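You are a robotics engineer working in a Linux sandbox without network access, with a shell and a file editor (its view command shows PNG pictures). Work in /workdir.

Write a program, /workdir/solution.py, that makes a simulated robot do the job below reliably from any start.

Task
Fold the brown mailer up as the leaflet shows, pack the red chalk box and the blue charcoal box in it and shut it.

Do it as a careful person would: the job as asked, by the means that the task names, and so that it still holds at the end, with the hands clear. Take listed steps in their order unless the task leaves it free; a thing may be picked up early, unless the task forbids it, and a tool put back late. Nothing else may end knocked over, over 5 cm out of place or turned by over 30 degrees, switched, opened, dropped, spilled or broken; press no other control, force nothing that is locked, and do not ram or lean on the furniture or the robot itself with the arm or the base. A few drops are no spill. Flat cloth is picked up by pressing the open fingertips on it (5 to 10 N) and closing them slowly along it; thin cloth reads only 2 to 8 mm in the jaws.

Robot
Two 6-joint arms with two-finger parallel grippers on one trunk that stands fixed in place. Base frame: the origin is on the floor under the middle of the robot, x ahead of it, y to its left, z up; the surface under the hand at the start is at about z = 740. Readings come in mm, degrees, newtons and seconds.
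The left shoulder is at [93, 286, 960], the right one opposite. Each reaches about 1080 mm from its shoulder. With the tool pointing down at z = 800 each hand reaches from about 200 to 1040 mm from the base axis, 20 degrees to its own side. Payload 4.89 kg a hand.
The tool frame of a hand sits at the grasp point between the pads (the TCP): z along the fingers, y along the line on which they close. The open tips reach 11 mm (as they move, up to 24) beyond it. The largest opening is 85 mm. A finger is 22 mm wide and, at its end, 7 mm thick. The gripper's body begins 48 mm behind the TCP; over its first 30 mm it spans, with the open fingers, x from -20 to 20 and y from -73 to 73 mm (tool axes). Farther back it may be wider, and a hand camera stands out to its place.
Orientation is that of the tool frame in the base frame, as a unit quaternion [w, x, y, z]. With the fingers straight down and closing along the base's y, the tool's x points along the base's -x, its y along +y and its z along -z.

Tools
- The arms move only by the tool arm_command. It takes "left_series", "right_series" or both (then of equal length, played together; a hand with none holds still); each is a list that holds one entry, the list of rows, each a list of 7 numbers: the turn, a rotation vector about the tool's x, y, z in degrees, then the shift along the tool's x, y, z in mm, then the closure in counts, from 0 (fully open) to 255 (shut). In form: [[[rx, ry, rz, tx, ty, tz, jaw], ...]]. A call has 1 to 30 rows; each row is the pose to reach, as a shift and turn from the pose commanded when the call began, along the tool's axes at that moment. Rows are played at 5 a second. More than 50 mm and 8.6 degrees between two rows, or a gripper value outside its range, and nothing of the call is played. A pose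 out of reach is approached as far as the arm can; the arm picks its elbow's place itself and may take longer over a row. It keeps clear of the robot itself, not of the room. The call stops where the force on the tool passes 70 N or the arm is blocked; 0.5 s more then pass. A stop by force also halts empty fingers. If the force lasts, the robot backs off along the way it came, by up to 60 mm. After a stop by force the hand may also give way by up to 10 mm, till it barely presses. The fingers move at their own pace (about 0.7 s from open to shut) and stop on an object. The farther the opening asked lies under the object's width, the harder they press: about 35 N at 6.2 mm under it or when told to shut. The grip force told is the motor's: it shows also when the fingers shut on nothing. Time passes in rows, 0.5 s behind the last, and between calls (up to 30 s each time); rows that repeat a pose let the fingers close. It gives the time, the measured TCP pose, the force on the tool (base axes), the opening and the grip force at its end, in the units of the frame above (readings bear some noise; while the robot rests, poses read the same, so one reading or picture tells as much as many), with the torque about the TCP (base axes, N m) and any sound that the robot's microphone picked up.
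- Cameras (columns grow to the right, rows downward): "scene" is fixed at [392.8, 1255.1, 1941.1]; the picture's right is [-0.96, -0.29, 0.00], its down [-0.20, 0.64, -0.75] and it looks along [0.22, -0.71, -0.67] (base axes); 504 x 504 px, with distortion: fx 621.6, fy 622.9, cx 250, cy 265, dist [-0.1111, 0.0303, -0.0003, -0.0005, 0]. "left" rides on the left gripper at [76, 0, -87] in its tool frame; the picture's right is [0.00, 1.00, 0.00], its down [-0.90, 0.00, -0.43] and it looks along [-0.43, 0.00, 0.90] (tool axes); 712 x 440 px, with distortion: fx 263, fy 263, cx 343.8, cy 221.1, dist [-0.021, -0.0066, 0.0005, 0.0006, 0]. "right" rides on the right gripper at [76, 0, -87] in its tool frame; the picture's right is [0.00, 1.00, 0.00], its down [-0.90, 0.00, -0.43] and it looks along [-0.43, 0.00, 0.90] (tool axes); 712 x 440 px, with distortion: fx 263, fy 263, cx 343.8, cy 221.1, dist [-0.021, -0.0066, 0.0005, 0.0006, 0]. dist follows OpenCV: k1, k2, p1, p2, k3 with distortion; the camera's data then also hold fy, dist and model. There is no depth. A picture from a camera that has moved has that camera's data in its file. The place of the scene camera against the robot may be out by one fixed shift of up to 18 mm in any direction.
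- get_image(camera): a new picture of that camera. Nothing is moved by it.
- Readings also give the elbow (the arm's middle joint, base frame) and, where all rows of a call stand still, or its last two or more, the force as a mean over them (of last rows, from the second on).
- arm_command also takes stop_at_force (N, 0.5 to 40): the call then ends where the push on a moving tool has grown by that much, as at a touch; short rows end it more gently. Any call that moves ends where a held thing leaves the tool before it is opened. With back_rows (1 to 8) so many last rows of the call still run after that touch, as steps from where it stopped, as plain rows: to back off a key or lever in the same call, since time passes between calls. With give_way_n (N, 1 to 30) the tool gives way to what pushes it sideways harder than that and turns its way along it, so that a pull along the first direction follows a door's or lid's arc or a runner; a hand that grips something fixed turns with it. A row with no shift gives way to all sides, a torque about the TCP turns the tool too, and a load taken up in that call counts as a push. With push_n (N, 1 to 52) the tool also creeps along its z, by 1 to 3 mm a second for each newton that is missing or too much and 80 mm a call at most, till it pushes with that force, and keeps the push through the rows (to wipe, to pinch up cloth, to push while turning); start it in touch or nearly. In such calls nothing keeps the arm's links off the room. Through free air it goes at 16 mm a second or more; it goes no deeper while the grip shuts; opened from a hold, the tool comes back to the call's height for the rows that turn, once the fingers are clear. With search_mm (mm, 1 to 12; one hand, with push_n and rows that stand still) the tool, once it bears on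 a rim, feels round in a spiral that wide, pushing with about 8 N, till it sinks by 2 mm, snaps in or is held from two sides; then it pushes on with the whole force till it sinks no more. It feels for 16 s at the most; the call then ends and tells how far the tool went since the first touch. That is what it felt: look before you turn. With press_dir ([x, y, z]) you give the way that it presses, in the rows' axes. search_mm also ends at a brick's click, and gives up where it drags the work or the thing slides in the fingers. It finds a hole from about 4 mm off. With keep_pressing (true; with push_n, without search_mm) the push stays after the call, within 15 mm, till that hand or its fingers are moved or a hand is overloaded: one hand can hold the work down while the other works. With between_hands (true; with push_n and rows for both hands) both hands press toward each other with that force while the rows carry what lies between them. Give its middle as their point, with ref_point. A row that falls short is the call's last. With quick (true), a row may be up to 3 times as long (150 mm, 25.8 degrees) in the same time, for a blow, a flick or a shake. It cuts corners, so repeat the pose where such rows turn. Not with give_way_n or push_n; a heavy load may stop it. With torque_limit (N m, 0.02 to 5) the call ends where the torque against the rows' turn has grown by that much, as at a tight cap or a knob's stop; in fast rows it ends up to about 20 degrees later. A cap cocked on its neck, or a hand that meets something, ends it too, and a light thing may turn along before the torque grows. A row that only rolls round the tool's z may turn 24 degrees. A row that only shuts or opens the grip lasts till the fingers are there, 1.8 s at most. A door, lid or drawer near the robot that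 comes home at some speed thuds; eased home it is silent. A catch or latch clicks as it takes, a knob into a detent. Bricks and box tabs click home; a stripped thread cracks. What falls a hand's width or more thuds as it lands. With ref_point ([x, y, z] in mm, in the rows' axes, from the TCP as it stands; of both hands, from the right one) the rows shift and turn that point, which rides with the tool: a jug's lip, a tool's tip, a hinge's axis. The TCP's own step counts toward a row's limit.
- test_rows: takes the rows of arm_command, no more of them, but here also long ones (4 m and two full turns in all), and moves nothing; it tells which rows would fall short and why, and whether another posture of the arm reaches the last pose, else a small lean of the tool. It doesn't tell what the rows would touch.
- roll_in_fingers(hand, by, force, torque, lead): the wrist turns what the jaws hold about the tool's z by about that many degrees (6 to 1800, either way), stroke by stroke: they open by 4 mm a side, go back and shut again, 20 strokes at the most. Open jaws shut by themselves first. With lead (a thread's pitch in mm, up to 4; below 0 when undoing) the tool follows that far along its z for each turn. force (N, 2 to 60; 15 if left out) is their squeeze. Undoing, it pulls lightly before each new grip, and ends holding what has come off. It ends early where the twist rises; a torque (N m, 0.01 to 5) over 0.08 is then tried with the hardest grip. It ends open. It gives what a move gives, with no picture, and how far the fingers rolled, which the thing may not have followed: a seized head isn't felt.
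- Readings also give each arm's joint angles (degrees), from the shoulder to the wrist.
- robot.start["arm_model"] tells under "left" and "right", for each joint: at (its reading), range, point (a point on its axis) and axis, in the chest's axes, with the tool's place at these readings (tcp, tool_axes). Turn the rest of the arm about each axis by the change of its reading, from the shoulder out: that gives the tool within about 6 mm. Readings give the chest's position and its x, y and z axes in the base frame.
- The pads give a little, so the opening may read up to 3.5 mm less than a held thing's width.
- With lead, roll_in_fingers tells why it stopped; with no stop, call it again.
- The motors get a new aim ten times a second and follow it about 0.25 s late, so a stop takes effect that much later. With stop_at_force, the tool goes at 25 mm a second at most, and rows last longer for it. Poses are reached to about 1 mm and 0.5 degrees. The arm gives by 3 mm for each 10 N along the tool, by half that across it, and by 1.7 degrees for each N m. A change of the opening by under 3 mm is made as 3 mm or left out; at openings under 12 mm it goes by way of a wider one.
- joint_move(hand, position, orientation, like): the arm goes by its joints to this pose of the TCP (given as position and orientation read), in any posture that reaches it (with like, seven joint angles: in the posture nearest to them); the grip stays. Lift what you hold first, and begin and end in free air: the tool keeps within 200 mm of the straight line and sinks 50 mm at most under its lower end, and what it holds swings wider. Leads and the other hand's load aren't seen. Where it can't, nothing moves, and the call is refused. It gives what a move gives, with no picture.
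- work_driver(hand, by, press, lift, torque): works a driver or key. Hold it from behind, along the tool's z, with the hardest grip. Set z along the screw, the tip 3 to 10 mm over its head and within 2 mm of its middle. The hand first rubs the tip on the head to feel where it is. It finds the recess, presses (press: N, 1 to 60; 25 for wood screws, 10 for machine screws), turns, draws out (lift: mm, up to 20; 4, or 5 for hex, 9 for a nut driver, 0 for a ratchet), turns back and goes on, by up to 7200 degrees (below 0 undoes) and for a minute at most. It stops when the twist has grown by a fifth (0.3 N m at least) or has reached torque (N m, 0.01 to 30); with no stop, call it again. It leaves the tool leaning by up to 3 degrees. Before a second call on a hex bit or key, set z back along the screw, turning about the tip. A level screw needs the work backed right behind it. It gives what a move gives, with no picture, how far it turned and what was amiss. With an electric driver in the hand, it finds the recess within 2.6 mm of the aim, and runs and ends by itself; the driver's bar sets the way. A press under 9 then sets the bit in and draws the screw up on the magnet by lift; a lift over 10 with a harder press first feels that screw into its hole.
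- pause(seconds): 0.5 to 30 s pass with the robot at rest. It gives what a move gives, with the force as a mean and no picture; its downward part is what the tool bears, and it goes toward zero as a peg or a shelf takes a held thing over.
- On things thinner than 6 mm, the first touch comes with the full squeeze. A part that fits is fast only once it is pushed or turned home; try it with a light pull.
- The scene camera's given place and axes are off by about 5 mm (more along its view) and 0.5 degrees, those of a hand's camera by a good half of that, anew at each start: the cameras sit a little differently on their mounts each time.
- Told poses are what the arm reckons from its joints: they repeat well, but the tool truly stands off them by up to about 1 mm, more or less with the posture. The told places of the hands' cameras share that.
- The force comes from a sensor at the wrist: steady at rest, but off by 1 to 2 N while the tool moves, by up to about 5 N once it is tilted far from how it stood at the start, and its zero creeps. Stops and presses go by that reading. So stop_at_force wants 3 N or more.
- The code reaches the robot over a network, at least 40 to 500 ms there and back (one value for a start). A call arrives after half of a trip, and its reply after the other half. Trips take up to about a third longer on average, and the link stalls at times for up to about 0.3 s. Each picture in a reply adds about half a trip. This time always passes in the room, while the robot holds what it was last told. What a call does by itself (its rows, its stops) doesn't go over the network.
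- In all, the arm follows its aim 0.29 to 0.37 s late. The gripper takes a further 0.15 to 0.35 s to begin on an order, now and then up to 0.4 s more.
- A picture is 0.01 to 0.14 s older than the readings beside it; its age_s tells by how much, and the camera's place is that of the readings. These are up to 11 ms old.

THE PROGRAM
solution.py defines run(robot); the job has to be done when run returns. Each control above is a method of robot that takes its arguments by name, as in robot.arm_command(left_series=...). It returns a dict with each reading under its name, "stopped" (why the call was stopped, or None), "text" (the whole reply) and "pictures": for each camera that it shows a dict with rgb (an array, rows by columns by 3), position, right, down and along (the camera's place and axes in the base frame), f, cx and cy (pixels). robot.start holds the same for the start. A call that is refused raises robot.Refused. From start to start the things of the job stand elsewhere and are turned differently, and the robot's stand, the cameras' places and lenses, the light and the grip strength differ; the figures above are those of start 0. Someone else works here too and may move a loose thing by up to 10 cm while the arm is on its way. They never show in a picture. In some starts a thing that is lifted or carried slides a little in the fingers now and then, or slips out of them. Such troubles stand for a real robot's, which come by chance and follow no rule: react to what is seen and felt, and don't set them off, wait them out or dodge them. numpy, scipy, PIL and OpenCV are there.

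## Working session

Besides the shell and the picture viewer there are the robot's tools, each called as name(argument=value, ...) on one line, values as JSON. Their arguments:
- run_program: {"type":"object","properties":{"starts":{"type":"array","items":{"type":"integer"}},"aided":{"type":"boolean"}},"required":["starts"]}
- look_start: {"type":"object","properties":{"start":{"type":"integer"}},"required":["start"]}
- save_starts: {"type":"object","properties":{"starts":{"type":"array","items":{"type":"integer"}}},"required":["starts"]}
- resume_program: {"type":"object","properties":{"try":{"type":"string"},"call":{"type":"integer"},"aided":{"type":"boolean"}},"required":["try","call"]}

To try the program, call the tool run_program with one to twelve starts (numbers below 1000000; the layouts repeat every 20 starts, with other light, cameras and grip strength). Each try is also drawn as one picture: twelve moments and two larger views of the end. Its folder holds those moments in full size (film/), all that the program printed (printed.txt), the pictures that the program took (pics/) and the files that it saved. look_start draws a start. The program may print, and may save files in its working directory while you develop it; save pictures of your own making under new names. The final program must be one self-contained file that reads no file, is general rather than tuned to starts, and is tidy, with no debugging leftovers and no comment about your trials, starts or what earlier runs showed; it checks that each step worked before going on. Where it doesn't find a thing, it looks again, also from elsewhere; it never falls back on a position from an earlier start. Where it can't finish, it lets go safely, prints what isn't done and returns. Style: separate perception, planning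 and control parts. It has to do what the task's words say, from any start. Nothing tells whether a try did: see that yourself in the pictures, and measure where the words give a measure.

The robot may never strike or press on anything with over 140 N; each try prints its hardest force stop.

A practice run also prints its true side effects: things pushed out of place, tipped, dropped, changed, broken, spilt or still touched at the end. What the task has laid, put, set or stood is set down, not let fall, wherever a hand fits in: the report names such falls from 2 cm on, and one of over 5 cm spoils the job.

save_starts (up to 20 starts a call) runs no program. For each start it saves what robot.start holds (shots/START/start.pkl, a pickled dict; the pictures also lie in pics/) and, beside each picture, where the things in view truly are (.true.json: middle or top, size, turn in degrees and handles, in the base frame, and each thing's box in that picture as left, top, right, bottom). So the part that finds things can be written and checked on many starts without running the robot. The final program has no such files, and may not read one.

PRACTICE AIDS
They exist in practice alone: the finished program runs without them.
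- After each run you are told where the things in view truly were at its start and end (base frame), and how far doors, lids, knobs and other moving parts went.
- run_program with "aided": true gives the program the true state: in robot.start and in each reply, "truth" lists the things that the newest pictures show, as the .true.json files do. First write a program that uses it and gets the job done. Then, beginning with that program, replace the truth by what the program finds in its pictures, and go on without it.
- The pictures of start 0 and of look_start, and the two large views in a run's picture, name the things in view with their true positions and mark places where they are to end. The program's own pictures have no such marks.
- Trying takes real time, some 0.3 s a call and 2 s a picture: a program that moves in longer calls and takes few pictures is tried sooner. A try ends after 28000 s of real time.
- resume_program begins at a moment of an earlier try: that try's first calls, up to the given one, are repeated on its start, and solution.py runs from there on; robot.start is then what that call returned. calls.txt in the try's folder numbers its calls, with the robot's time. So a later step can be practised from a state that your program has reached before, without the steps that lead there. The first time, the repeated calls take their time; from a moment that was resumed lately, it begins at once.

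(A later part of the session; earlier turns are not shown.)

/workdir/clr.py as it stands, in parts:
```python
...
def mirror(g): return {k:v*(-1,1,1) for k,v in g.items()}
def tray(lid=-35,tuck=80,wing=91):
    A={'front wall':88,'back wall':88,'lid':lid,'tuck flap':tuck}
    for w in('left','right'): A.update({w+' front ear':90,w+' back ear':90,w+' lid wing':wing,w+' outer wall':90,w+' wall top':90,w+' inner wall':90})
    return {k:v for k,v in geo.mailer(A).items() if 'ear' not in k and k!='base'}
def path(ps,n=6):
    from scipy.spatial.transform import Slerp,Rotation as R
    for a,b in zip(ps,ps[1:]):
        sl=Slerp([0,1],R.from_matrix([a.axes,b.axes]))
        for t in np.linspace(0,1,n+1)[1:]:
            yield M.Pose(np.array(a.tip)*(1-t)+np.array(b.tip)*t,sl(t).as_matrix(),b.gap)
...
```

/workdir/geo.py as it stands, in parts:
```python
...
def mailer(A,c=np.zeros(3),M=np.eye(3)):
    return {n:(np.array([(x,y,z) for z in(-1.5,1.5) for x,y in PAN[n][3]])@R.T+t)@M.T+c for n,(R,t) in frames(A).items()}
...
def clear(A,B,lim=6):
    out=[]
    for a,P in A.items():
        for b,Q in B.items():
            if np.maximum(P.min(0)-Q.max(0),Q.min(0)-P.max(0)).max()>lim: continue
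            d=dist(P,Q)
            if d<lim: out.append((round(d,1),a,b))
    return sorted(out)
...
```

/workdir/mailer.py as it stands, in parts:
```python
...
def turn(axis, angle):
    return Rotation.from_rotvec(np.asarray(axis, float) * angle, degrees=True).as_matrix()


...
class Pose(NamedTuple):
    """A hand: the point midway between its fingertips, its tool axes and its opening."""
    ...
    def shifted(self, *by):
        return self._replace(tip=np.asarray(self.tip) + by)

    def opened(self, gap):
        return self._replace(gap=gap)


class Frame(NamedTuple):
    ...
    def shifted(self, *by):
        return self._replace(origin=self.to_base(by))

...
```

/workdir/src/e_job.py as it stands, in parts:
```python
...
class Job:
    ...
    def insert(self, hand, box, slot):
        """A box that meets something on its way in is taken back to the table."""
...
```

```bash
cd /workdir && sed -n 30,95p geo.py; for r in runs/03[23]*/log.txt; do echo $r; awk '/^== 7/,/^== 8/' $r | grep -i "click\|press\|pinch_wall" | cut -c1-150 | head -14; done 2>/dev/null | head -90
```

```text
    a=V(0,*a);b=V(0,*b);d=b-a;L=np.linalg.norm(d);z=d/L
    return box((a+b)/2,V(hx,r,L/2+r*.7),np.column_stack([V(1,0,0),np.cross(z,V(1,0,0)),z]))
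def cyl(a,b,r,n=12):
    z=unit(b-a); x=unit(np.cross(z,V(.3,.5,.81))); y=np.cross(z,x); t=np.arange(n)*2*np.pi/n
    ring=r*(np.outer(np.cos(t),x)+np.outer(np.sin(t),y)); return np.vstack([a+ring,b+ring])
def tiplen(w): return 60.9+np.sqrt(57.5**2-(w/2-5.7)**2)+44.5-138.8
def gripper(w):
    out={}
    S0=V(13.2,60.9-138.8); S1=V(w/2+7.5,tiplen(w)-44.5); C1=S1+V(18,-6.5); D0=V(30.6,54.9-138.8); D1=C1-V(6.1,49.6)
    dl=np.arctan2(S1[1]-S0[1],S1[0]-S0[0])-np.arctan2(44,37); D1=D0+V(31.5*np.cos(dl)+6.1*np.sin(dl),31.5*np.sin(dl)-6.1*np.cos(dl))
    t=tiplen(w)
    for s,n in((1,'+'),(-1,'-')):
        f=V(1,s,1)
        out['pad'+n]=box(V(0,w/2+3.5,t-18.75),V(11,3.5,18.75))*f
        out['back'+n]=box(V(0,w/2+10.5,t-26),V(7.5,3.5,19))*f
        out['knuckle'+n]=link(S1,C1,13,6)*f
        out['spring'+n]=link(S0,S1,19,5.5)*f
        out['coupler'+n]=link(D1,C1,13,6)*f
        out['driver'+n]=link(D0,D1,6,6)*f
    out['palm']=box(V(0,0,-75),V(18,30,25)); out['body']=cyl(V(0,0,-98),V(0,0,-200),38)
    out['block']=box(V(-45,0,-101),V(10,19,19)); out['cam']=box(V(81,0,-98),V(13,14,13),ry(-25)); out['mount']=box(V(52,0,-111),V(18,8,4),ry(-25))
    return out
def armparts(h,q):
    P,T,p,a=fk(h,q,True); z=T[:,2]
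    w2=p[5]; w3=P-z*242; 
    d=unit(p[5]-p[4]); off=unit(w3-w2)
    el=p[3]+d*((p[4]-p[3])@d)
    return {'w3':cyl(w3+z*45,w3-z*58,42),'w23':cyl(w3,w2-off*58,42),'w1':cyl(p[4]-d*55,p[5],42),'fore':cyl(el,p[4],42),'upper':cyl(p[1],p[3],58)}
def hand(p,R,w): return {k:v@R.T+p for k,v in gripper(w).items()}
EAR=[(85,54),(128.5,54),(132.5,58),(132.5,91),(108,105.7),(85,107)]
WING=[(77,111),(87.5,113.4),(97,119.3),(107,128.5),(116.6,140.2),(125,153.5),(125,185.2),(77,202.2)]
def mir(P,sx,sy=1): return [(x*sx,y*sy) for x,y in P]
def rect(x0,x1,y0,y1): return [(x0,y0),(x1,y0),(x1,y1),(x0,y1)]
PAN={'base':(None,None,None,rect(-88,88,-51.5,51.5)),
 'front wall':('base',(0,-51.5),(-1,0),rect(-85,85,-109.4,-51.5)),'back wall':('base',(0,51.5),(1,0),rect(-85,85,51.5,109.5)),
 'lid':('back wall',(0,109.5),(1,0),rect(-77,77,109.5,209)),'tuck flap':('lid',(0,209),(1,0),[(-71,209),(71,209),(71,240),(65,255),(50,261),(-50,261),(-65,255),(-71,240)])}
for s,n in((1,'right'),(-1,'left')):
    PAN[n+' front ear']=('front wall',(85*s,0),(0,-s),mir(EAR,s,-1)); PAN[n+' back ear']=('back wall',(85*s,0),(0,-s),mir(EAR,s))
    PAN[n+' lid wing']=('lid',(77*s,0),(0,-s),mir(WING,s))
    PAN[n+' outer wall']=('base',(88*s,0),(0,-s),mir(rect(88,146.3,-52.9,52.9),s))
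    PAN[n+' wall top']=(n+' outer wall',(146.3*s,0),(0,-s),mir(rect(146.3,153.1,-48.9,48.9),s))
    PAN[n+' inner wall']=(n+' wall top',(153.1*s,0),(0,-s),mir([(153.1,-48.5),(209.3,-45.5),(209.3,45.5),(153.1,48.5)],s))
def frames(A):
    F={'base':(np.eye(3),V(0,0,1.5))}
    for n,(par,pv,ax,_) in PAN.items():
        if par:
            R,t=F[par]; Q=Rot.from_rotvec(V(*ax,0)*A.get(n,0),degrees=True).as_matrix(); p=V(*pv,0)
            F[n]=(R@Q,R@(p-Q@p)+t)
    return F
def mailer(A,c=np.zeros(3),M=np.eye(3)):
    return {n:(np.array([(x,y,z) for z in(-1.5,1.5) for x,y in PAN[n][3]])@R.T+t)@M.T+c for n,(R,t) in frames(A).items()}
def dist(A,B):
    """distance between convex hulls of point sets (GJK-like); 0 if overlapping"""
    from scipy.optimize import nnls
    D=(A[:,None]-B[None]).reshape(-1,3)
    x,_=nnls(np.vstack([D.T,np.full(len(D),1e3)]),V(0,0,0,1e3)); return np.linalg.norm(D.T@x/x.sum())
def clear(A,B,lim=6):
    out=[]
    for a,P in A.items():
        for b,Q in B.items():
            if np.maximum(P.min(0)-Q.max(0),Q.min(0)-P.max(0)).max()>lim: continue
            d=dist(P,Q)
            if d<lim: out.append((round(d,1),a,b))
    return sorted(out)
def render(groups,eye,at,size=(640,480),f=900):
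    from scipy.spatial import ConvexHull
runs/032_start10/log.txt
#119 t333.8 holding.press l:F[-5.7  3.1 30. ] w0.0 g18.7 | rout=48 
#126 t352.6 roll.pinch_wall r:F[ 1.   1.6 -2. ] w9.6 g19.4 | M=(-1,-1,1,1,0) rbe=90 rfe=90 rin=111 
#131 t364.2 holding.press l:F[-1.1  4.2 18.2] w0.0 g18.8 | M=(-1,-1,2,0,0) 
#132 t368.4 latch.clicked r:F[0.5 2.1 1.4] w13.3 g0.1 | B=83 F=86 M=(0,0,2,0,0) rbe=89 rfe=89 rin=94 rtop=85 heard: click
#133 t371.2 clicked.pinch_wall r:F[1.3 1.  1. ] w9.6 g16.4 | B=85 F=87 lid=-2 rin=93 rtop=88 
#142 t391.3 roll_sides.roll l:F[ 0.   2.7 -0.4] w10.4 g1.1 | M=(0,0,3,0,1) lbe=89 lfe=89 lin=98 ltop=81 heard: click stopped in row 9 (left hand): the
#144 t394.6 roll.pinch_wall l:F[0.2 1.2 0.8] w9.6 g16.8 | lbe=90 lfe=90 lin=99 ltop=82 rbe=90 rfe=90 
#149 t406.2 holding.press r:F[-5.3 -2.9 19.9] w0.0 g23.4 | B=88 M=(0,0,2,0,0) lid=-6 lin=98 ltop=83 
#158 t427.2 square_tray.pinch_wall l:F[-0.3  1.   1.1] w9.6 g17.1 | M=(0,0,2,0,0) lbe=90 lfe=90 lin=97 
runs/032_start12/log.txt
#144 t370.9 holding.press l:F[-5.8  4.5 29.8] w0.0 g16.6 |  
#149 t384.4 roll.pinch_wall r:F[ 0.8 -5.6 -9.3] w9.4 g13.0 | rfe=90 rin=118 rtop=61 
#154 t394.5 holding.press l:F[ 2.4  3.  18.3] w0.0 g20.7 | M=(0,3,2,0,1) rin=117 rtop=63 
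#155 t397.8 latch.clicked r:F[ 1.5 -0.1 -0.9] w13.6 g0.0 | B=81 F=82 M=(0,3,1,0,0) rin=105 rtop=70 
#156 t400.4 clicked.pinch_wall r:F[ 2.  -3.4 -1.5] w9.1 g9.0 | B=82 rin=108 rtop=72 
#157 t403.7 latch.clicked r:F[ 1.1 -0.4 -1.2] w13.6 g0.1 | M=(0,3,2,0,0) rbe=89 rfe=89 rin=98 rtop=81 heard: click
#158 t406.5 clicked.pinch_wall r:F[-0.4 -3.3  1. ] w9.4 g16.3 | B=86 F=88 lid=-2 rbe=90 rfe=90 rin=96 rtop=84 
#167 t426.5 roll.pinch_wall l:F[-0.7  1.9 -3.7] w9.4 g12.5 | M=(0,4,4,0,1) lbe=90 lfe=90 lin=110 lout=90 ltop=70 
#172 t437.4 holding.press r:F[ 1.  -2.5 19.8] w0.0 g21.8 | F=89 M=(1,4,3,0,2) lbe=89 lin=99 ltop=82 heard: click
#181 t458.1 square_tray.pinch_wall l:F[-0.7  0.5 -0.6] w9.4 g16.1 | M=(0,1,2,0,0) lbe=90 lfe=90 lin=98 
runs/032_start7/log.txt
#135 t349.9 holding.press l:F[-6.3  4.  29.4] w0.0 g28.2 |  
#143 t366.3 roll.pinch_wall r:F[ 2.6  1.7 -5.7] w9.6 g7.3 | rbe=90 rfe=90 rin=111 rtop=69 
#148 t376.1 holding.press l:F[-2.4  3.4 19.5] w0.0 g27.2 | M=(0,-3,2,0,0) rin=108 rtop=72 
#149 t379.4 latch.clicked r:F[ 1.9  1.  -1.7] w13.7 g0.0 | B=83 F=88 lid=0 rbe=89 rfe=89 rin=96 rtop=84 heard: click
#150 t382.0 clicked.pinch_wall r:F[3.5 0.3 0.2] w9.6 g22.6 | B=85 lid=-3 rin=94 rtop=86 
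#160 t400.8 roll.pinch_wall l:F[ 0.1 -0.2 -2.6] w9.6 g11.2 | M=(0,-3,4,0,1) lbe=90 lfe=90 lin=110 lout=90 ltop=70 
#165 t412.1 holding.press r:F[-0.1 -5.7 14.3] w0.0 g27.5 | F=89 lbe=89 lfe=89 lid=-3 lin=87 ltop=93 heard: click
#174 t431.7 square_tray.pinch_wall l:F[1.  1.3 0.1] w9.6 g22.2 | M=(0,0,2,0,0) lfe=90 lin=88 
runs/032_start8/log.txt
#130 t375.5 holding.press l:F[-5.9  3.9 31. ] w0.0 g34.0 | M=(1,-2,1,1,0) 
#135 t390.0 roll.pinch_wall r:F[ 0.  -5.1 -1.1] w9.7 g19.2 | M=(0,-2,1,1,0) rin=111 rtop=69 
#140 t401.3 holding.press l:F[-1.2  4.  20. ] w0.0 g35.4 | M=(-1,0,2,0,0) rin=111 rtop=69 
#141 t404.9 latch.clicked r:F[ 0.8  0.2 -1.1] w13.1 g0.1 | B=82 F=86 rbe=89 rfe=89 rin=98 rtop=81 heard: click
#142 t407.6 clicked.pinch_wall r:F[ 2.6 -0.9  2.4] w9.7 g27.8 | B=85 F=88 lid=-2 rin=96 rtop=85 
#151 t429.0 roll.pinch_wall l:F[-0.3 -0.4 -4.1] w9.7 g28.2 | lbe=90 lfe=90 lin=109 lout=90 ltop=71 rin=96 
#156 t441.6 holding.press r:F[-3.2 -3.1 20.6] w0.0 g33.1 | M=(0,0,3,0,2) lid=-3 lin=107 ltop=73 
#157 t445.2 latch.clicked l:F[ 0.2 -0.1 -0.3] w14.4 g0.1 | F=89 M=(-1,5,2,2,0) lbe=89 lfe=89 lin=85 ltop=95 heard: click
#158 t447.9 clicked.pinch_wall l:F[3.1 2.9 0.9] w10.1 g25.1 | M=(0,4,2,2,0) lid=-4 
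#167 t471.7 square_tray.pinch_wall l:F[0.  0.  0.1] w9.7 g27.5 | M=(0,-1,2,0,0) lbe=90 lfe=90 lin=87 
runs/033_start13/log.txt
runs/033_start14/log.txt
#136 t372.1 holding.press l:F[-4.1  4.  30.6] w0.0 g11.6 | rout=49 
#142 t387.3 roll.pinch_wall r:F[ 3.  -4.1 -7.8] w10.4 g6.4 | rin=116 rtop=62 
#147 t397.8 holding.press l:F[-0.7  9.  29.7] w0.0 g11.5 | F=81 M=(1,5,2,0,1) rin=114 rtop=66 
#148 t401.0 latch.clicked r:F[ 1.4  0.9 -0.4] w13.9 g0.6 | B=81 M=(1,5,2,0,0) rbe=89 rfe=89 rin=104 rtop=71 
#149 t403.7 clicked.pinch_wall r:F[1.2 1.1 1.3] w11.9 g10.9 | B=82 F=82 M=(1,5,1,0,0) rin=105 
#150 t406.7 latch.clicked r:F[ 1.4  0.3 -0.1] w13.3 g0.0 |  
#151 t409.4 clicked.pinch_wall r:F[ 1.3 -0.3 -0.6] w11.9 g10.0 |  
#152 t412.4 latch.clicked r:F[ 1.1  0.3 -0.5] w13.9 g0.0 |  
#153 t415.0 clicked.pinch_wall r:F[0.6 2.5 0.3] w11.9 g11.1 | lfe=86 
STOPPED could not press the right tab into its slot
runs/033_start15/log.txt
#136 t376.7 holding.press l:F[-5.3  2.8 30.1] w0.0 g30.3 |  
#143 t393.3 roll.pinch_wall r:F[-1.   0.7 -3.2] w9.2 g14.2 | rbe=90 rfe=90 rin=111 rtop=69 
#148 t404.1 holding.press l:F[-4.2  2.6 28.9] w0.0 g32.2 | B=82 rin=105 rtop=76 
#149 t407.5 latch.clicked r:F[-0.7  0.3  0.6] w13.6 g0.1 | B=83 F=88 lid=-1 rbe=89 rfe=89 rin=90 rtop=89 heard: click
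#150 t410.4 clicked.pinch_wall r:F[-1.1 -2.1  0.5] w9.6 g23.3 | B=85 M=(0,-2,1,0,0) lid=-3 rfe=90 rtop=91 
#159 t431.1 roll.pinch_wall l:F[-0.1 -0.1 -2.2] w9.6 g22.1 | lbe=90 lfe=90 lin=110 lout=90 ltop=70 
#164 t444.3 holding.press r:F[-4.9 -5.6 29.7] w0.0 g32.6 | M=(0,-2,3,1,3) lbe=89 lfe=89 lid=-4 lin=92 ltop=89 heard: click
#174 t466.8 square_tray.pinch_wall l:F[ 1.  -0.3  1.7] w9.6 g24.3 | M=(1,0,1,0,0) lin=92 
runs/033_start16/log.txt
#136 t376.9 holding.press l:F[-6.8  1.8 29.6] w0.0 g19.3 | rout=48 
#144 t394.3 roll.pinch_wall r:F[ 2.9  0.4 -1.7] w9.2 g19.2 | rbe=90 rfe=90 rin=111 rtop=69 
#149 t404.7 holding.press l:F[-2.5 -3.1 29.7] w0.0 g23.9 | B=82 rin=109 rtop=71 
#150 t407.9 latch.clicked r:F[ 0.4  0.8 -0.9] w13.6 g0.0 | B=83 F=88 rin=92 rtop=87 heard: click
#151 t410.5 clicked.pinch_wall r:F[3.  0.1 0.9] w9.6 g18.3 | B=85 lid=-3 rin=90 rtop=90 
#160 t430.7 roll.pinch_wall l:F[-1.9  2.6 -1.4] w9.6 g19.2 | M=(0,-2,4,0,1) lbe=90 lfe=90 lin=109 lout=90 ltop=71 
#165 t443.1 holding.press r:F[-5.7  1.3 29.9] w0.0 g23.4 | F=89 M=(1,-3,4,0,3) lbe=89 lid=-3 lin=98 ltop=83 heard: click
#175 t465.4 square_tray.pinch_wall l:F[-1.9 -0.2  0.9] w9.6 g18.0 | M=(1,-1,2,0,0) lbe=90 lfe=90 lin=97 
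```

```bash
cd /workdir && cat > tmp/thumb.py <<'EOF'
import sys; sys.path.insert(0,'/workdir')
import numpy as np, geo, mailer as M, clr, itertools
A={'front wall':88,'back wall':88,'lid':0,'tuck flap':0,'right lid wing':13,'left lid wing':0}
T={k:v for k,v in geo.mailer(A).items() if k in('lid','tuck flap','right lid wing')}
def arm(p):  # body further back
    g=clr.G(p); z=p.axes[:,2]; g['wrist']=geo.cyl(p.tcp-z*200,p.tcp-z*300,45); return g
def ev(axes,y,pinch,x=-87.5):
    p=M.Pose((x,y,63),axes); g=arm(p)
    a=geo.clear(g,T,30); b=min([geo.clear(g,clr.mirror(arm(q)),30) or [(30,)] for q in (pinch.opened(14),pinch.shifted(0,0,-11))],key=lambda c:c[0][0])
    return (a[0] if a else (30,)),b[0]
print(ev(M.THUMB,26,M.WALL_GRIP,-84))
res=[]
for az,el,roll,y in itertools.product((8,14,20,26),(35,42,48,55),(-60,-30,0,30),(14,20,26)):
    ax=M.aim(az,el,-M.Y)@M.turn(M.Z,roll)
    a,b=ev(ax,y,M.WALL_GRIP); res.append((min(a[0],b[0]),az,el,roll,y,a,b))
for r in sorted(res,reverse=True)[:25]: print(r)
EOF
python tmp/thumb.py 2>&1 | sed 's/np.float64//g'
```

```text
(((0.0), 'block', 'lid'), ((6.6), 'palm', 'block'))
((1.0), 14, 35, 0, 20, ((1.0), 'block', 'lid'), ((1.2), 'coupler+', 'block'))
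((0.5), 14, 35, 0, 14, ((7.0), 'block', 'lid'), ((0.5), 'coupler+', 'block'))
((0.0), 26, 55, 30, 26, ((0.7), 'block', 'lid'), ((0.0), 'cam', 'body'))
((0.0), 26, 55, 30, 20, ((6.7), 'block', 'lid'), ((0.0), 'cam', 'body'))
((0.0), 26, 55, 30, 14, ((12.7), 'block', 'lid'), ((0.0), 'cam', 'body'))
((0.0), 26, 55, 0, 26, ((2.6), 'block', 'lid'), ((0.0), 'cam', 'body'))
((0.0), 26, 55, 0, 20, ((8.6), 'block', 'lid'), ((0.0), 'cam', 'body'))
((0.0), 26, 55, 0, 14, ((14.6), 'block', 'lid'), ((0.0), 'cam', 'body'))
((0.0), 26, 55, -30, 26, ((1.1), 'block', 'tuck flap'), ((0.0), 'coupler+', 'block'))
((0.0), 26, 55, -30, 20, ((7.1), 'block', 'tuck flap'), ((0.0), 'coupler+', 'block'))
((0.0), 26, 55, -30, 14, ((13.1), 'block', 'tuck flap'), ((0.0), 'coupler+', 'block'))
((0.0), 26, 55, -60, 26, ((0.0), 'coupler-', 'lid'), ((0.0), 'coupler+', 'block'))
((0.0), 26, 55, -60, 20, ((0.0), 'coupler-', 'lid'), ((0.0), 'coupler+', 'body'))
((0.0), 26, 55, -60, 14, ((2.9), 'coupler-', 'lid'), ((0.0), 'coupler+', 'body'))
((0.0), 26, 48, 30, 26, ((5.5), 'block', 'lid'), ((0.0), 'cam', 'body'))
((0.0), 26, 48, 30, 20, ((11.5), 'block', 'lid'), ((0.0), 'cam', 'body'))
((0.0), 26, 48, 30, 14, ((17.5), 'block', 'lid'), ((0.0), 'cam', 'body'))
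((0.0), 26, 48, 0, 26, ((7.3), 'block', 'lid'), ((0.0), 'coupler+', 'block'))
((0.0), 26, 48, 0, 20, ((13.3), 'block', 'lid'), ((0.0), 'coupler+', 'block'))
((0.0), 26, 48, 0, 14, ((19.3), 'block', 'lid'), ((0.0), 'coupler+', 'block'))
((0.0), 26, 48, -30, 26, ((6.0), 'block', 'tuck flap'), ((0.0), 'coupler+', 'block'))
((0.0), 26, 48, -30, 20, ((12.0), 'block', 'tuck flap'), ((0.0), 'coupler+', 'block'))
((0.0), 26, 48, -30, 14, ((18.0), 'block', 'tuck flap'), ((0.0), 'coupler+', 'block'))
((0.0), 26, 48, -60, 26, ((0.0), 'coupler-', 'lid'), ((0.0), 'coupler+', 'body'))
((0.0), 26, 48, -60, 20, ((1.1), 'coupler-', 'lid'), ((0.0), 'coupler+', 'body'))
```

```bash
cd /workdir && cat > tmp/thumb2.py <<'EOF'
exec(open('/workdir/tmp/thumb.py').read().split("print(ev")[0])
def ev2(axes,y,pinch,x,z):
    p=M.Pose((x,y,z),axes); g=arm(p)
    lid=min(52-v[:,1].max() for k,v in g.items() if k in('block','body','palm','spring+','spring-'))
    w=geo.clear(g,{'w':T['right lid wing']},20)
    b=min([geo.clear(g,clr.mirror(arm(q)),30) or [(30,)] for q in (pinch.opened(14),pinch.shifted(0,0,-11))],key=lambda c:c[0][0])
    return round(lid,1),w[:1],b[0]
for az,el,y,x in ((12,48,26,-84),(12,48,26,-87.5),(12,44,26,-87.5),(12,40,26,-87.5),(12,40,22,-87.5),(16,40,26,-87.5),(16,44,26,-87.5),(16,36,28,-87.5),(20,36,32,-87.5),(20,40,32,-87.5),(20,44,32,-87.5),(24,40,36,-87.5),(8,44,20,-87.5),(4,44,12,-87.5),(4,52,12,-87.5)):
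    for lean in (27,32):
        print(az,el,y,x,lean,ev2(M.aim(az,el,-M.Y),y,M.WALL_GRIP._replace(axes=M.turn(M.X,lean)@M.UPRIGHT),x,63))
Tr=clr.tray(lid=0,tuck=0,wing=0)
for lean in (27,30,32,36):
  for dz in (0,-11):
    print(lean,dz,geo.clear(clr.G(M.WALL_GRIP._replace(axes=M.turn(M.X,lean)@M.UPRIGHT).shifted(0,0,dz).opened(14)),{'f':Tr['front wall'],'t':Tr['right wall top']},15)[:3])
EOF
python tmp/thumb2.py 2>&1 | sed 's/np.float64//g'
```

```text
12 48 26 -84 27 ((-13.8), [], ((6.6), 'palm', 'block'))
12 48 26 -84 32 ((-13.8), [], ((12.8), 'cam', 'body'))
12 48 26 -87.5 27 ((-13.8), [], ((4.0), 'palm', 'block'))
12 48 26 -87.5 32 ((-13.8), [], ((9.4), 'cam', 'body'))
12 44 26 -87.5 27 ((-12.6), [], ((6.8), 'coupler+', 'block'))
12 44 26 -87.5 32 ((-12.6), [], ((13.5), 'cam', 'body'))
12 40 26 -87.5 27 ((-11.5), [], ((6.5), 'coupler+', 'block'))
12 40 26 -87.5 32 ((-11.5), [], ((16.8), 'cam', 'driver+'))
12 40 22 -87.5 27 ((-7.5), [], ((2.6), 'coupler+', 'block'))
12 40 22 -87.5 32 ((-7.5), [], ((12.9), 'coupler+', 'block'))
16 40 26 -87.5 27 ((-5.4), [], ((2.5), 'coupler+', 'block'))
16 40 26 -87.5 32 ((-5.4), [], ((12.7), 'coupler+', 'block'))
16 44 26 -87.5 27 ((-6.9), [], ((2.9), 'coupler+', 'block'))
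16 44 26 -87.5 32 ((-6.9), [], ((9.2), 'cam', 'body'))
16 36 28 -87.5 27 ((-6.0), [], ((4.4), 'coupler+', 'block'))
16 36 28 -87.5 32 ((-6.0), [], ((13.2), 'cam', 'coupler+'))
20 36 32 -87.5 27 ((-3.6), [], ((3.9), 'coupler+', 'block'))
20 36 32 -87.5 32 ((-3.6), [], ((9.4), 'cam', 'coupler+'))
20 40 32 -87.5 27 ((-5.4), [], ((4.2), 'coupler+', 'block'))
20 40 32 -87.5 32 ((-5.4), [], ((8.5), 'cam', 'body'))
20 44 32 -87.5 27 ((-7.3), [], ((4.4), 'palm', 'block'))
20 44 32 -87.5 32 ((-7.3), [], ((4.7), 'cam', 'body'))
24 40 36 -87.5 27 ((-3.3), [], ((3.7), 'coupler+', 'block'))
24 40 36 -87.5 32 ((-3.3), [], ((4.0), 'cam', 'body'))
8 44 20 -87.5 27 ((-12.1), [], ((4.7), 'coupler+', 'block'))
8 44 20 -87.5 32 ((-12.1), [], ((13.2), 'palm', 'block'))
4 44 12 -87.5 27 ((-9.6), [], ((0.4), 'coupler+', 'block'))
4 44 12 -87.5 32 ((-9.6), [], ((10.8), 'coupler+', 'block'))
4 52 12 -87.5 27 ((-10.4), [], ((0.0), 'palm', 'block'))
4 52 12 -87.5 32 ((-10.4), [], ((6.9), 'palm', 'block'))
27 0 [((3.6), 'pad+', 't'), ((3.6), 'pad-', 't'), ((5.5), 'knuckle+', 't')]
27 -11 [((1.8), 'spring+', 'f'), ((5.1), 'knuckle+', 't'), ((5.1), 'knuckle-', 't')]
30 0 [((3.6), 'pad+', 't'), ((3.6), 'pad-', 't'), ((4.1), 'spring+', 'f')]
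30 -11 [((0.0), 'spring+', 'f'), ((4.6), 'coupler+', 'f'), ((5.1), 'knuckle+', 't')]
32 0 [((2.3), 'spring+', 'f'), ((3.6), 'pad+', 't'), ((3.6), 'pad-', 't')]
32 -11 [((0.0), 'spring+', 'f'), ((2.5), 'coupler+', 'f'), ((4.2), 'knuckle+', 'f')]
36 0 [((0.0), 'spring+', 'f'), ((3.6), 'pad+', 't'), ((3.6), 'pad-', 't')]
36 -11 [((0.0), 'coupler+', 'f'), ((0.0), 'spring+', 'f'), ((1.2), 'knuckle+', 'f')]
```

```bash
cd /workdir && cat > tmp/thumb3.py <<'EOF'
exec(open('/workdir/tmp/thumb.py').read().split("print(ev")[0])
Tr=clr.tray(lid=0,tuck=0,wing=0); T.update({k:Tr[k] for k in('right wall top','right inner wall','front wall','back wall')})
PIN=[clr.mirror(arm(q)) for q in (M.WALL_GRIP.opened(14),M.WALL_GRIP.shifted(0,0,-11))]
def ev3(axes,y,x=-85):
    # lowest edge at x
    low=-(11*np.sign(axes[2,0])*axes[:,0]*(abs(axes[2,0])>.1)+6*np.sign(axes[2,1])*axes[:,1]*(abs(axes[2,1])>.1))
    p=M.Pose(M.vec(x,y,60)-low,axes); g=arm(p)
    a=(geo.clear(g,T,20) or [(20,)])[0]
    b=min([geo.clear(g,P,20) or [(20,)] for P in PIN],key=lambda c:c[0][0])[0]
    return a,b
res=[]
for az,el,roll,y in itertools.product((10,16,22,28),(22,30,38),(0,30,60,90),(22,28,34)):
    ax=M.aim(az,el,-M.Y)@M.turn(M.Z,roll)
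    if ax[2,0]<-.3: ax=M.aim(az,el,-M.Y)@M.turn(M.Z,-roll)
    a,b=ev3(ax,y); res.append((min(a[0],b[0]),az,el,roll,y,a,b))
for r in sorted(res,reverse=True)[:20]: print(r)
EOF
python tmp/thumb3.py 2>&1 | sed 's/np.float64//g'
```

```text
((8.0), 28, 22, 0, 22, ((10.3), 'pad-', 'lid'), ((8.0), 'spring-', 'knuckle+'))
((6.2), 22, 22, 0, 22, ((6.2), 'block', 'lid'), ((13.0), 'spring-', 'knuckle+'))
((5.0), 16, 22, 0, 22, ((5.0), 'block', 'lid'), ((6.7), 'spring-', 'coupler+'))
((4.3), 28, 22, 0, 28, ((4.3), 'pad-', 'lid'), ((9.9), 'cam', 'coupler+'))
((4.0), 28, 30, 0, 28, ((4.0), 'pad-', 'lid'), ((4.8), 'coupler+', 'block'))
((3.8), 22, 30, 0, 22, ((3.8), 'block', 'lid'), ((6.7), 'coupler+', 'block'))
((2.4), 28, 38, 0, 28, ((3.9), 'pad-', 'lid'), ((2.4), 'coupler+', 'block'))
((1.6), 28, 30, 0, 22, ((10.0), 'pad-', 'lid'), ((1.6), 'coupler+', 'block'))
((1.6), 16, 22, 30, 28, ((3.7), 'block', 'lid'), ((1.6), 'coupler-', 'coupler+'))
((1.4), 22, 22, 30, 34, ((8.1), 'coupler-', 'front wall'), ((1.4), 'cam', 'body'))
((0.6), 22, 38, 0, 22, ((0.6), 'block', 'lid'), ((3.3), 'coupler+', 'block'))
((0.2), 22, 22, 0, 28, ((0.2), 'block', 'lid'), ((9.2), 'cam', 'coupler+'))
((0.0), 28, 38, 90, 34, ((0.0), 'coupler+', 'lid'), ((0.0), 'coupler-', 'coupler+'))
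((0.0), 28, 38, 90, 28, ((0.0), 'coupler+', 'lid'), ((0.0), 'coupler-', 'coupler+'))
((0.0), 28, 38, 90, 22, ((0.1), 'coupler+', 'lid'), ((0.0), 'coupler-', 'coupler+'))
((0.0), 28, 38, 60, 34, ((0.0), 'coupler+', 'lid'), ((0.0), 'cam', 'body'))
((0.0), 28, 38, 60, 28, ((2.7), 'coupler+', 'lid'), ((0.0), 'cam', 'body'))
((0.0), 28, 38, 60, 22, ((8.7), 'coupler+', 'lid'), ((0.0), 'cam', 'body'))
((0.0), 28, 38, 30, 34, ((12.8), 'block', 'lid'), ((0.0), 'cam', 'body'))
((0.0), 28, 38, 30, 28, ((14.1), 'coupler-', 'front wall'), ((0.0), 'cam', 'body'))
```

```bash
cd /workdir && grep -B3 -A3 "limit" runs/033_start13/log.txt | cut -c1-260; echo; grep -B3 -A2 "limit" runs/033_start14/log.txt | cut -c1-260; echo; grep -B2 -A2 limit runs/015_start9/printed.txt | cut -c1-300; echo;  grep -h -B1 -A1 limit runs/05[245]_start18/log.txt | cut -c1-220
```

```text
#70 t170.6 holding.press l:F[-9.3  3.1 35.4] w0.0 g28.6 |  
#71 t177.6 fold.stroke r:F[-1.2  0.3 -0.1] w0.0 g31.7 |  
#72 t179.0 fold.stroke r:F[-1.1  0.1  0.2] w0.0 g30.9 |  
#73 t184.8 fold.stroke r:F[-3.2 -0.7  5.9] w0.0 g28.3 | F=138 M=(0,5,1,2,0) lfe=-9 rfe=-9 stops so far: 1, the hardest at 70 N stopped in row 23 (left hand): the force on the tool passed its limit at 70 N (the readings are from after the
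STOPPED an arm was stopped: time: 184.8
left_position: [627.6, 50.5, 766.9]
left_orientation: [0.002, -0.002, 0.994, -0.106]
--
chest position: [-0.1, 0.2, 960.1]
chest axes: [[1.0, 0.0, 0.0003], [0.0, 1.0, 0.0], [-0.0003, 0.0, 1.0]]
stops so far: 1, the hardest at 70 N
stopped in row 23 (left hand): the force on the tool passed its limit at 70 N (the readings are from after the stop); the commanded pose is now the measured one
#74 t188.9 stand_clear r:F[-0.8  0.2 -0.1] w0.0 g31.3 | F=73 M=(1,9,1,5,0) lfe=-1 stops so far: 1, the hardest at 70 N
#75 t192.2 stand_clear l:F[-0.4  0.3  0.2] w0.0 g30.7 | rfe=-1 stops so far: 1, the hardest at 70 N
END B=80 F=73 M=(1,9,1,5,0) blue=(-300,86,8,-90,0) lbe=-12 lfe=-1 lid=1 rbe=-12 red=(370,81,8,90,0) rfe=-1 rwing=13

#153 t415.0 clicked.pinch_wall r:F[0.6 2.5 0.3] w11.9 g11.1 | lfe=86 
STOPPED could not press the right tab into its slot
#154 t417.2 stand_clear.grip r:F[1.2 0.3 0.1] w28.4 g0.1 |  
#155 t419.7 stand_clear r:F[ 4.  -3.4 -4.9] w27.3 g0.1 | M=(-1,-4,1,1,0) rin=106 rtop=70 stops so far: 1, the hardest at 76 N stopped in row 9 (left hand): the force on the tool passed its limit at 76 N (the readings are from after the 
#156 t422.7 stand_clear l:F[ 2.6  3.9 -0.8] w0.0 g15.6 |  stops so far: 1, the hardest at 76 N
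END B=82 F=82 M=(-1,-4,1,1,0) blue=(-366,117,8,111,0) lbe=84 lfe=86 lid=1 lin=1 lout=46 ltop=45 lwing=1 rbe=89 red=(371,84,8,-90,0) rfe=89 rin=106 rout=90 rtop=70 rwing=14

162 152.4 -47.0 [-6.9 -1.7 11.4] [615.0, 16.0, 741.0] 
55 87.4 -25.6 [ 0.8  1.5 -1.9] [615.0, 16.0, 741.0] 
170 148.5 -41.3 [-0.6  1.8  4.3] [616.0, 16.0, 741.0] stopped in row 16 (left hand): the force on the tool passed its limit at 70 N (the readings are from after the stop); the commanded pose is now the measured one
55 87.6 -25.6 [ 0.3  1.2 -1.7] [619.0, 15.0, 741.0] 

#1 t90.0 move_both l:F[-0.6  1.3 -0.1] w85.1 g0.6 r:F[ 2.3 -1.5  2.4] w85.1 g0.4 | M=(614,-1,742,-91,0) blue=(838,366,748,-156,0) red=(695,-369,748,0,0) 
#2 t90.9 move_both l:F[-0.1 -0.9 -0.7] w85.1 g0.0 r:F[ 0.8  0.  -0.1] w85.1 g0.0 | B=2 M=(599,6,745,-94,3) lfe=-7 lin=1 ltop=1 rbe=1 rin=1 rout=-1 rtop=1 rwing=1 stops so far: 1, the hardest at 128 N stopped in row 1 (le
#3 t92.4 move_both l:F[-0.4 -0.3 -0.4] w84.7 g0.0 r:F[-0.1  0.4  0.1] w85.1 g0.1 | F=2 M=(601,7,763,-92,7) stops so far: 1, the hardest at 128 N
--
#91 t273.5 move_both l:F[ 0.   0.3 -0.4] w85.1 g0.6 r:F[ 0.6 -0.3  0.6] w85.1 g0.3 | M=(614,-1,742,-91,0) 
#92 t274.3 move_both l:F[-0.7 -0.4  0.8] w85.1 g0.2 r:F[0.5 0.3 0.6] w85.1 g0.0 | B=1 M=(579,1,740,-102,5) lfe=1 lin=1 rout=1 stops so far: 1, the hardest at 78 N stopped in row 1 (left hand): the force on the tool passe
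#93 t275.8 move_both l:F[-0.3 -0.1  0. ] w85.1 g0.1 r:F[0.3 0.2 0.6] w85.1 g0.0 | M=(579,1,742,-102,1) stops so far: 1, the hardest at 78 N
--
#64 t218.4 move_both l:F[0.  0.5 0. ] w85.1 g0.6 r:F[ 2.3 -1.3  3.4] w85.1 g0.8 | M=(615,-1,742,-90,0) lfe=-1 
#65 t219.4 move_both l:F[ 0.3 -0.4  0.3] w85.1 g0.1 r:F[ 0.5  0.2 -0.1] w85.1 g0.0 | F=4 M=(600,8,743,-93,2) lfe=-9 lin=1 ltop=1 rin=1 rtop=1 stops so far: 1, the hardest at 141 N stopped in row 2 (left hand): the force 
#66 t220.9 move_both l:F[-0.4  0.  -0.1] w84.7 g0.1 r:F[ 0.3  0.  -0.1] w85.1 g0.1 | B=2 F=2 M=(603,8,762,-92,6) rwing=1 stops so far: 1, the hardest at 141 N
```

```bash
cd /workdir && cat > tmp/thumb4.py <<'EOF'
exec(open('/workdir/tmp/thumb3.py').read().split("def ev3")[0])
def ev4(axes,y,x=-84):
    low=-6*np.sign(axes[2,1])*axes[:,1]
    p=M.Pose(M.vec(x,y,60)-low,axes); g=arm(p)
    a=(geo.clear(g,T,20) or [(20,)])[0]
    b=min([geo.clear(g,P,20) or [(20,)] for P in PIN],key=lambda c:c[0][0])[0]
    return np.round(p.tip,1),a,b
res=[]
for az,el,y in itertools.product((18,22,26,30),(22,26,30,34),(24,28,32)):
    ax=M.turn(M.Z,-az)@M.aim(0,el,-M.Y)
    t,a,b=ev4(ax,y); res.append((min(a[0],b[0]),az,el,y,t,a,b))
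for r in sorted(res,key=lambda r:-r[0])[:20]: print(r)
EOF
python tmp/thumb4.py 2>&1 | sed 's/np.float64//g'
```

```text
((7.2), 22, 22, 28, array([-86.1,  28.8,  65.6]), ((8.4), 'block', 'lid'), ((7.2), 'spring-', 'knuckle+'))
((7.2), 26, 22, 32, array([-86. ,  33. ,  65.6]), ((10.0), 'pad-', 'back wall'), ((7.2), 'spring-', 'knuckle+'))
((6.9), 22, 26, 28, array([-86.4,  29. ,  65.4]), ((6.9), 'block', 'lid'), ((7.7), 'spring-', 'knuckle+'))
((6.1), 26, 26, 32, array([-86.4,  33.2,  65.4]), ((9.9), 'block', 'lid'), ((6.1), 'cam', 'body'))
((5.6), 22, 30, 24, array([-86.8,  25.1,  65.2]), ((9.3), 'block', 'lid'), ((5.6), 'spring-', 'coupler+'))
((5.3), 18, 22, 24, array([-86.1,  24.7,  65.6]), ((5.3), 'block', 'lid'), ((6.8), 'spring-', 'coupler+'))
((5.3), 22, 30, 28, array([-86.8,  29.1,  65.2]), ((5.3), 'block', 'lid'), ((8.7), 'cam', 'body'))
((4.8), 26, 26, 28, array([-86.4,  29.2,  65.4]), ((13.9), 'block', 'lid'), ((4.8), 'spring-', 'coupler+'))
((4.4), 22, 22, 32, array([-86.1,  32.8,  65.6]), ((4.4), 'block', 'lid'), ((11.0), 'spring-', 'knuckle+'))
((4.1), 18, 26, 24, array([-86.5,  24.8,  65.4]), ((4.1), 'block', 'lid'), ((7.1), 'spring-', 'knuckle+'))
((4.1), 22, 26, 24, array([-86.4,  25. ,  65.4]), ((10.9), 'block', 'lid'), ((4.1), 'spring-', 'knuckle+'))
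((4.1), 22, 34, 24, array([-87.1,  25.3,  65. ]), ((7.4), 'block', 'lid'), ((4.1), 'cam', 'body'))
((3.6), 26, 22, 28, array([-86. ,  29. ,  65.6]), ((14.0), 'pad+', 'lid'), ((3.6), 'spring-', 'knuckle+'))
((3.5), 22, 22, 24, array([-86.1,  24.8,  65.6]), ((12.4), 'block', 'lid'), ((3.5), 'spring-', 'knuckle+'))
((3.3), 30, 22, 32, array([-85.9,  33.1,  65.6]), ((10.1), 'pad+', 'lid'), ((3.3), 'spring-', 'knuckle+'))
((3.1), 22, 34, 28, array([-87.1,  29.3,  65. ]), ((3.4), 'block', 'lid'), ((3.1), 'cam', 'body'))
((2.9), 22, 26, 32, array([-86.4,  33. ,  65.4]), ((2.9), 'block', 'lid'), ((11.1), 'cam', 'coupler+'))
((2.8), 18, 30, 24, array([-86.9,  24.9,  65.2]), ((2.8), 'block', 'lid'), ((8.5), 'spring-', 'knuckle+'))
((2.1), 26, 30, 24, array([-86.7,  25.3,  65.2]), ((15.9), 'block', 'lid'), ((2.1), 'spring-', 'coupler+'))
((1.8), 26, 30, 28, array([-86.7,  29.3,  65.2]), ((11.9), 'block', 'lid'), ((1.8), 'cam', 'body'))
```

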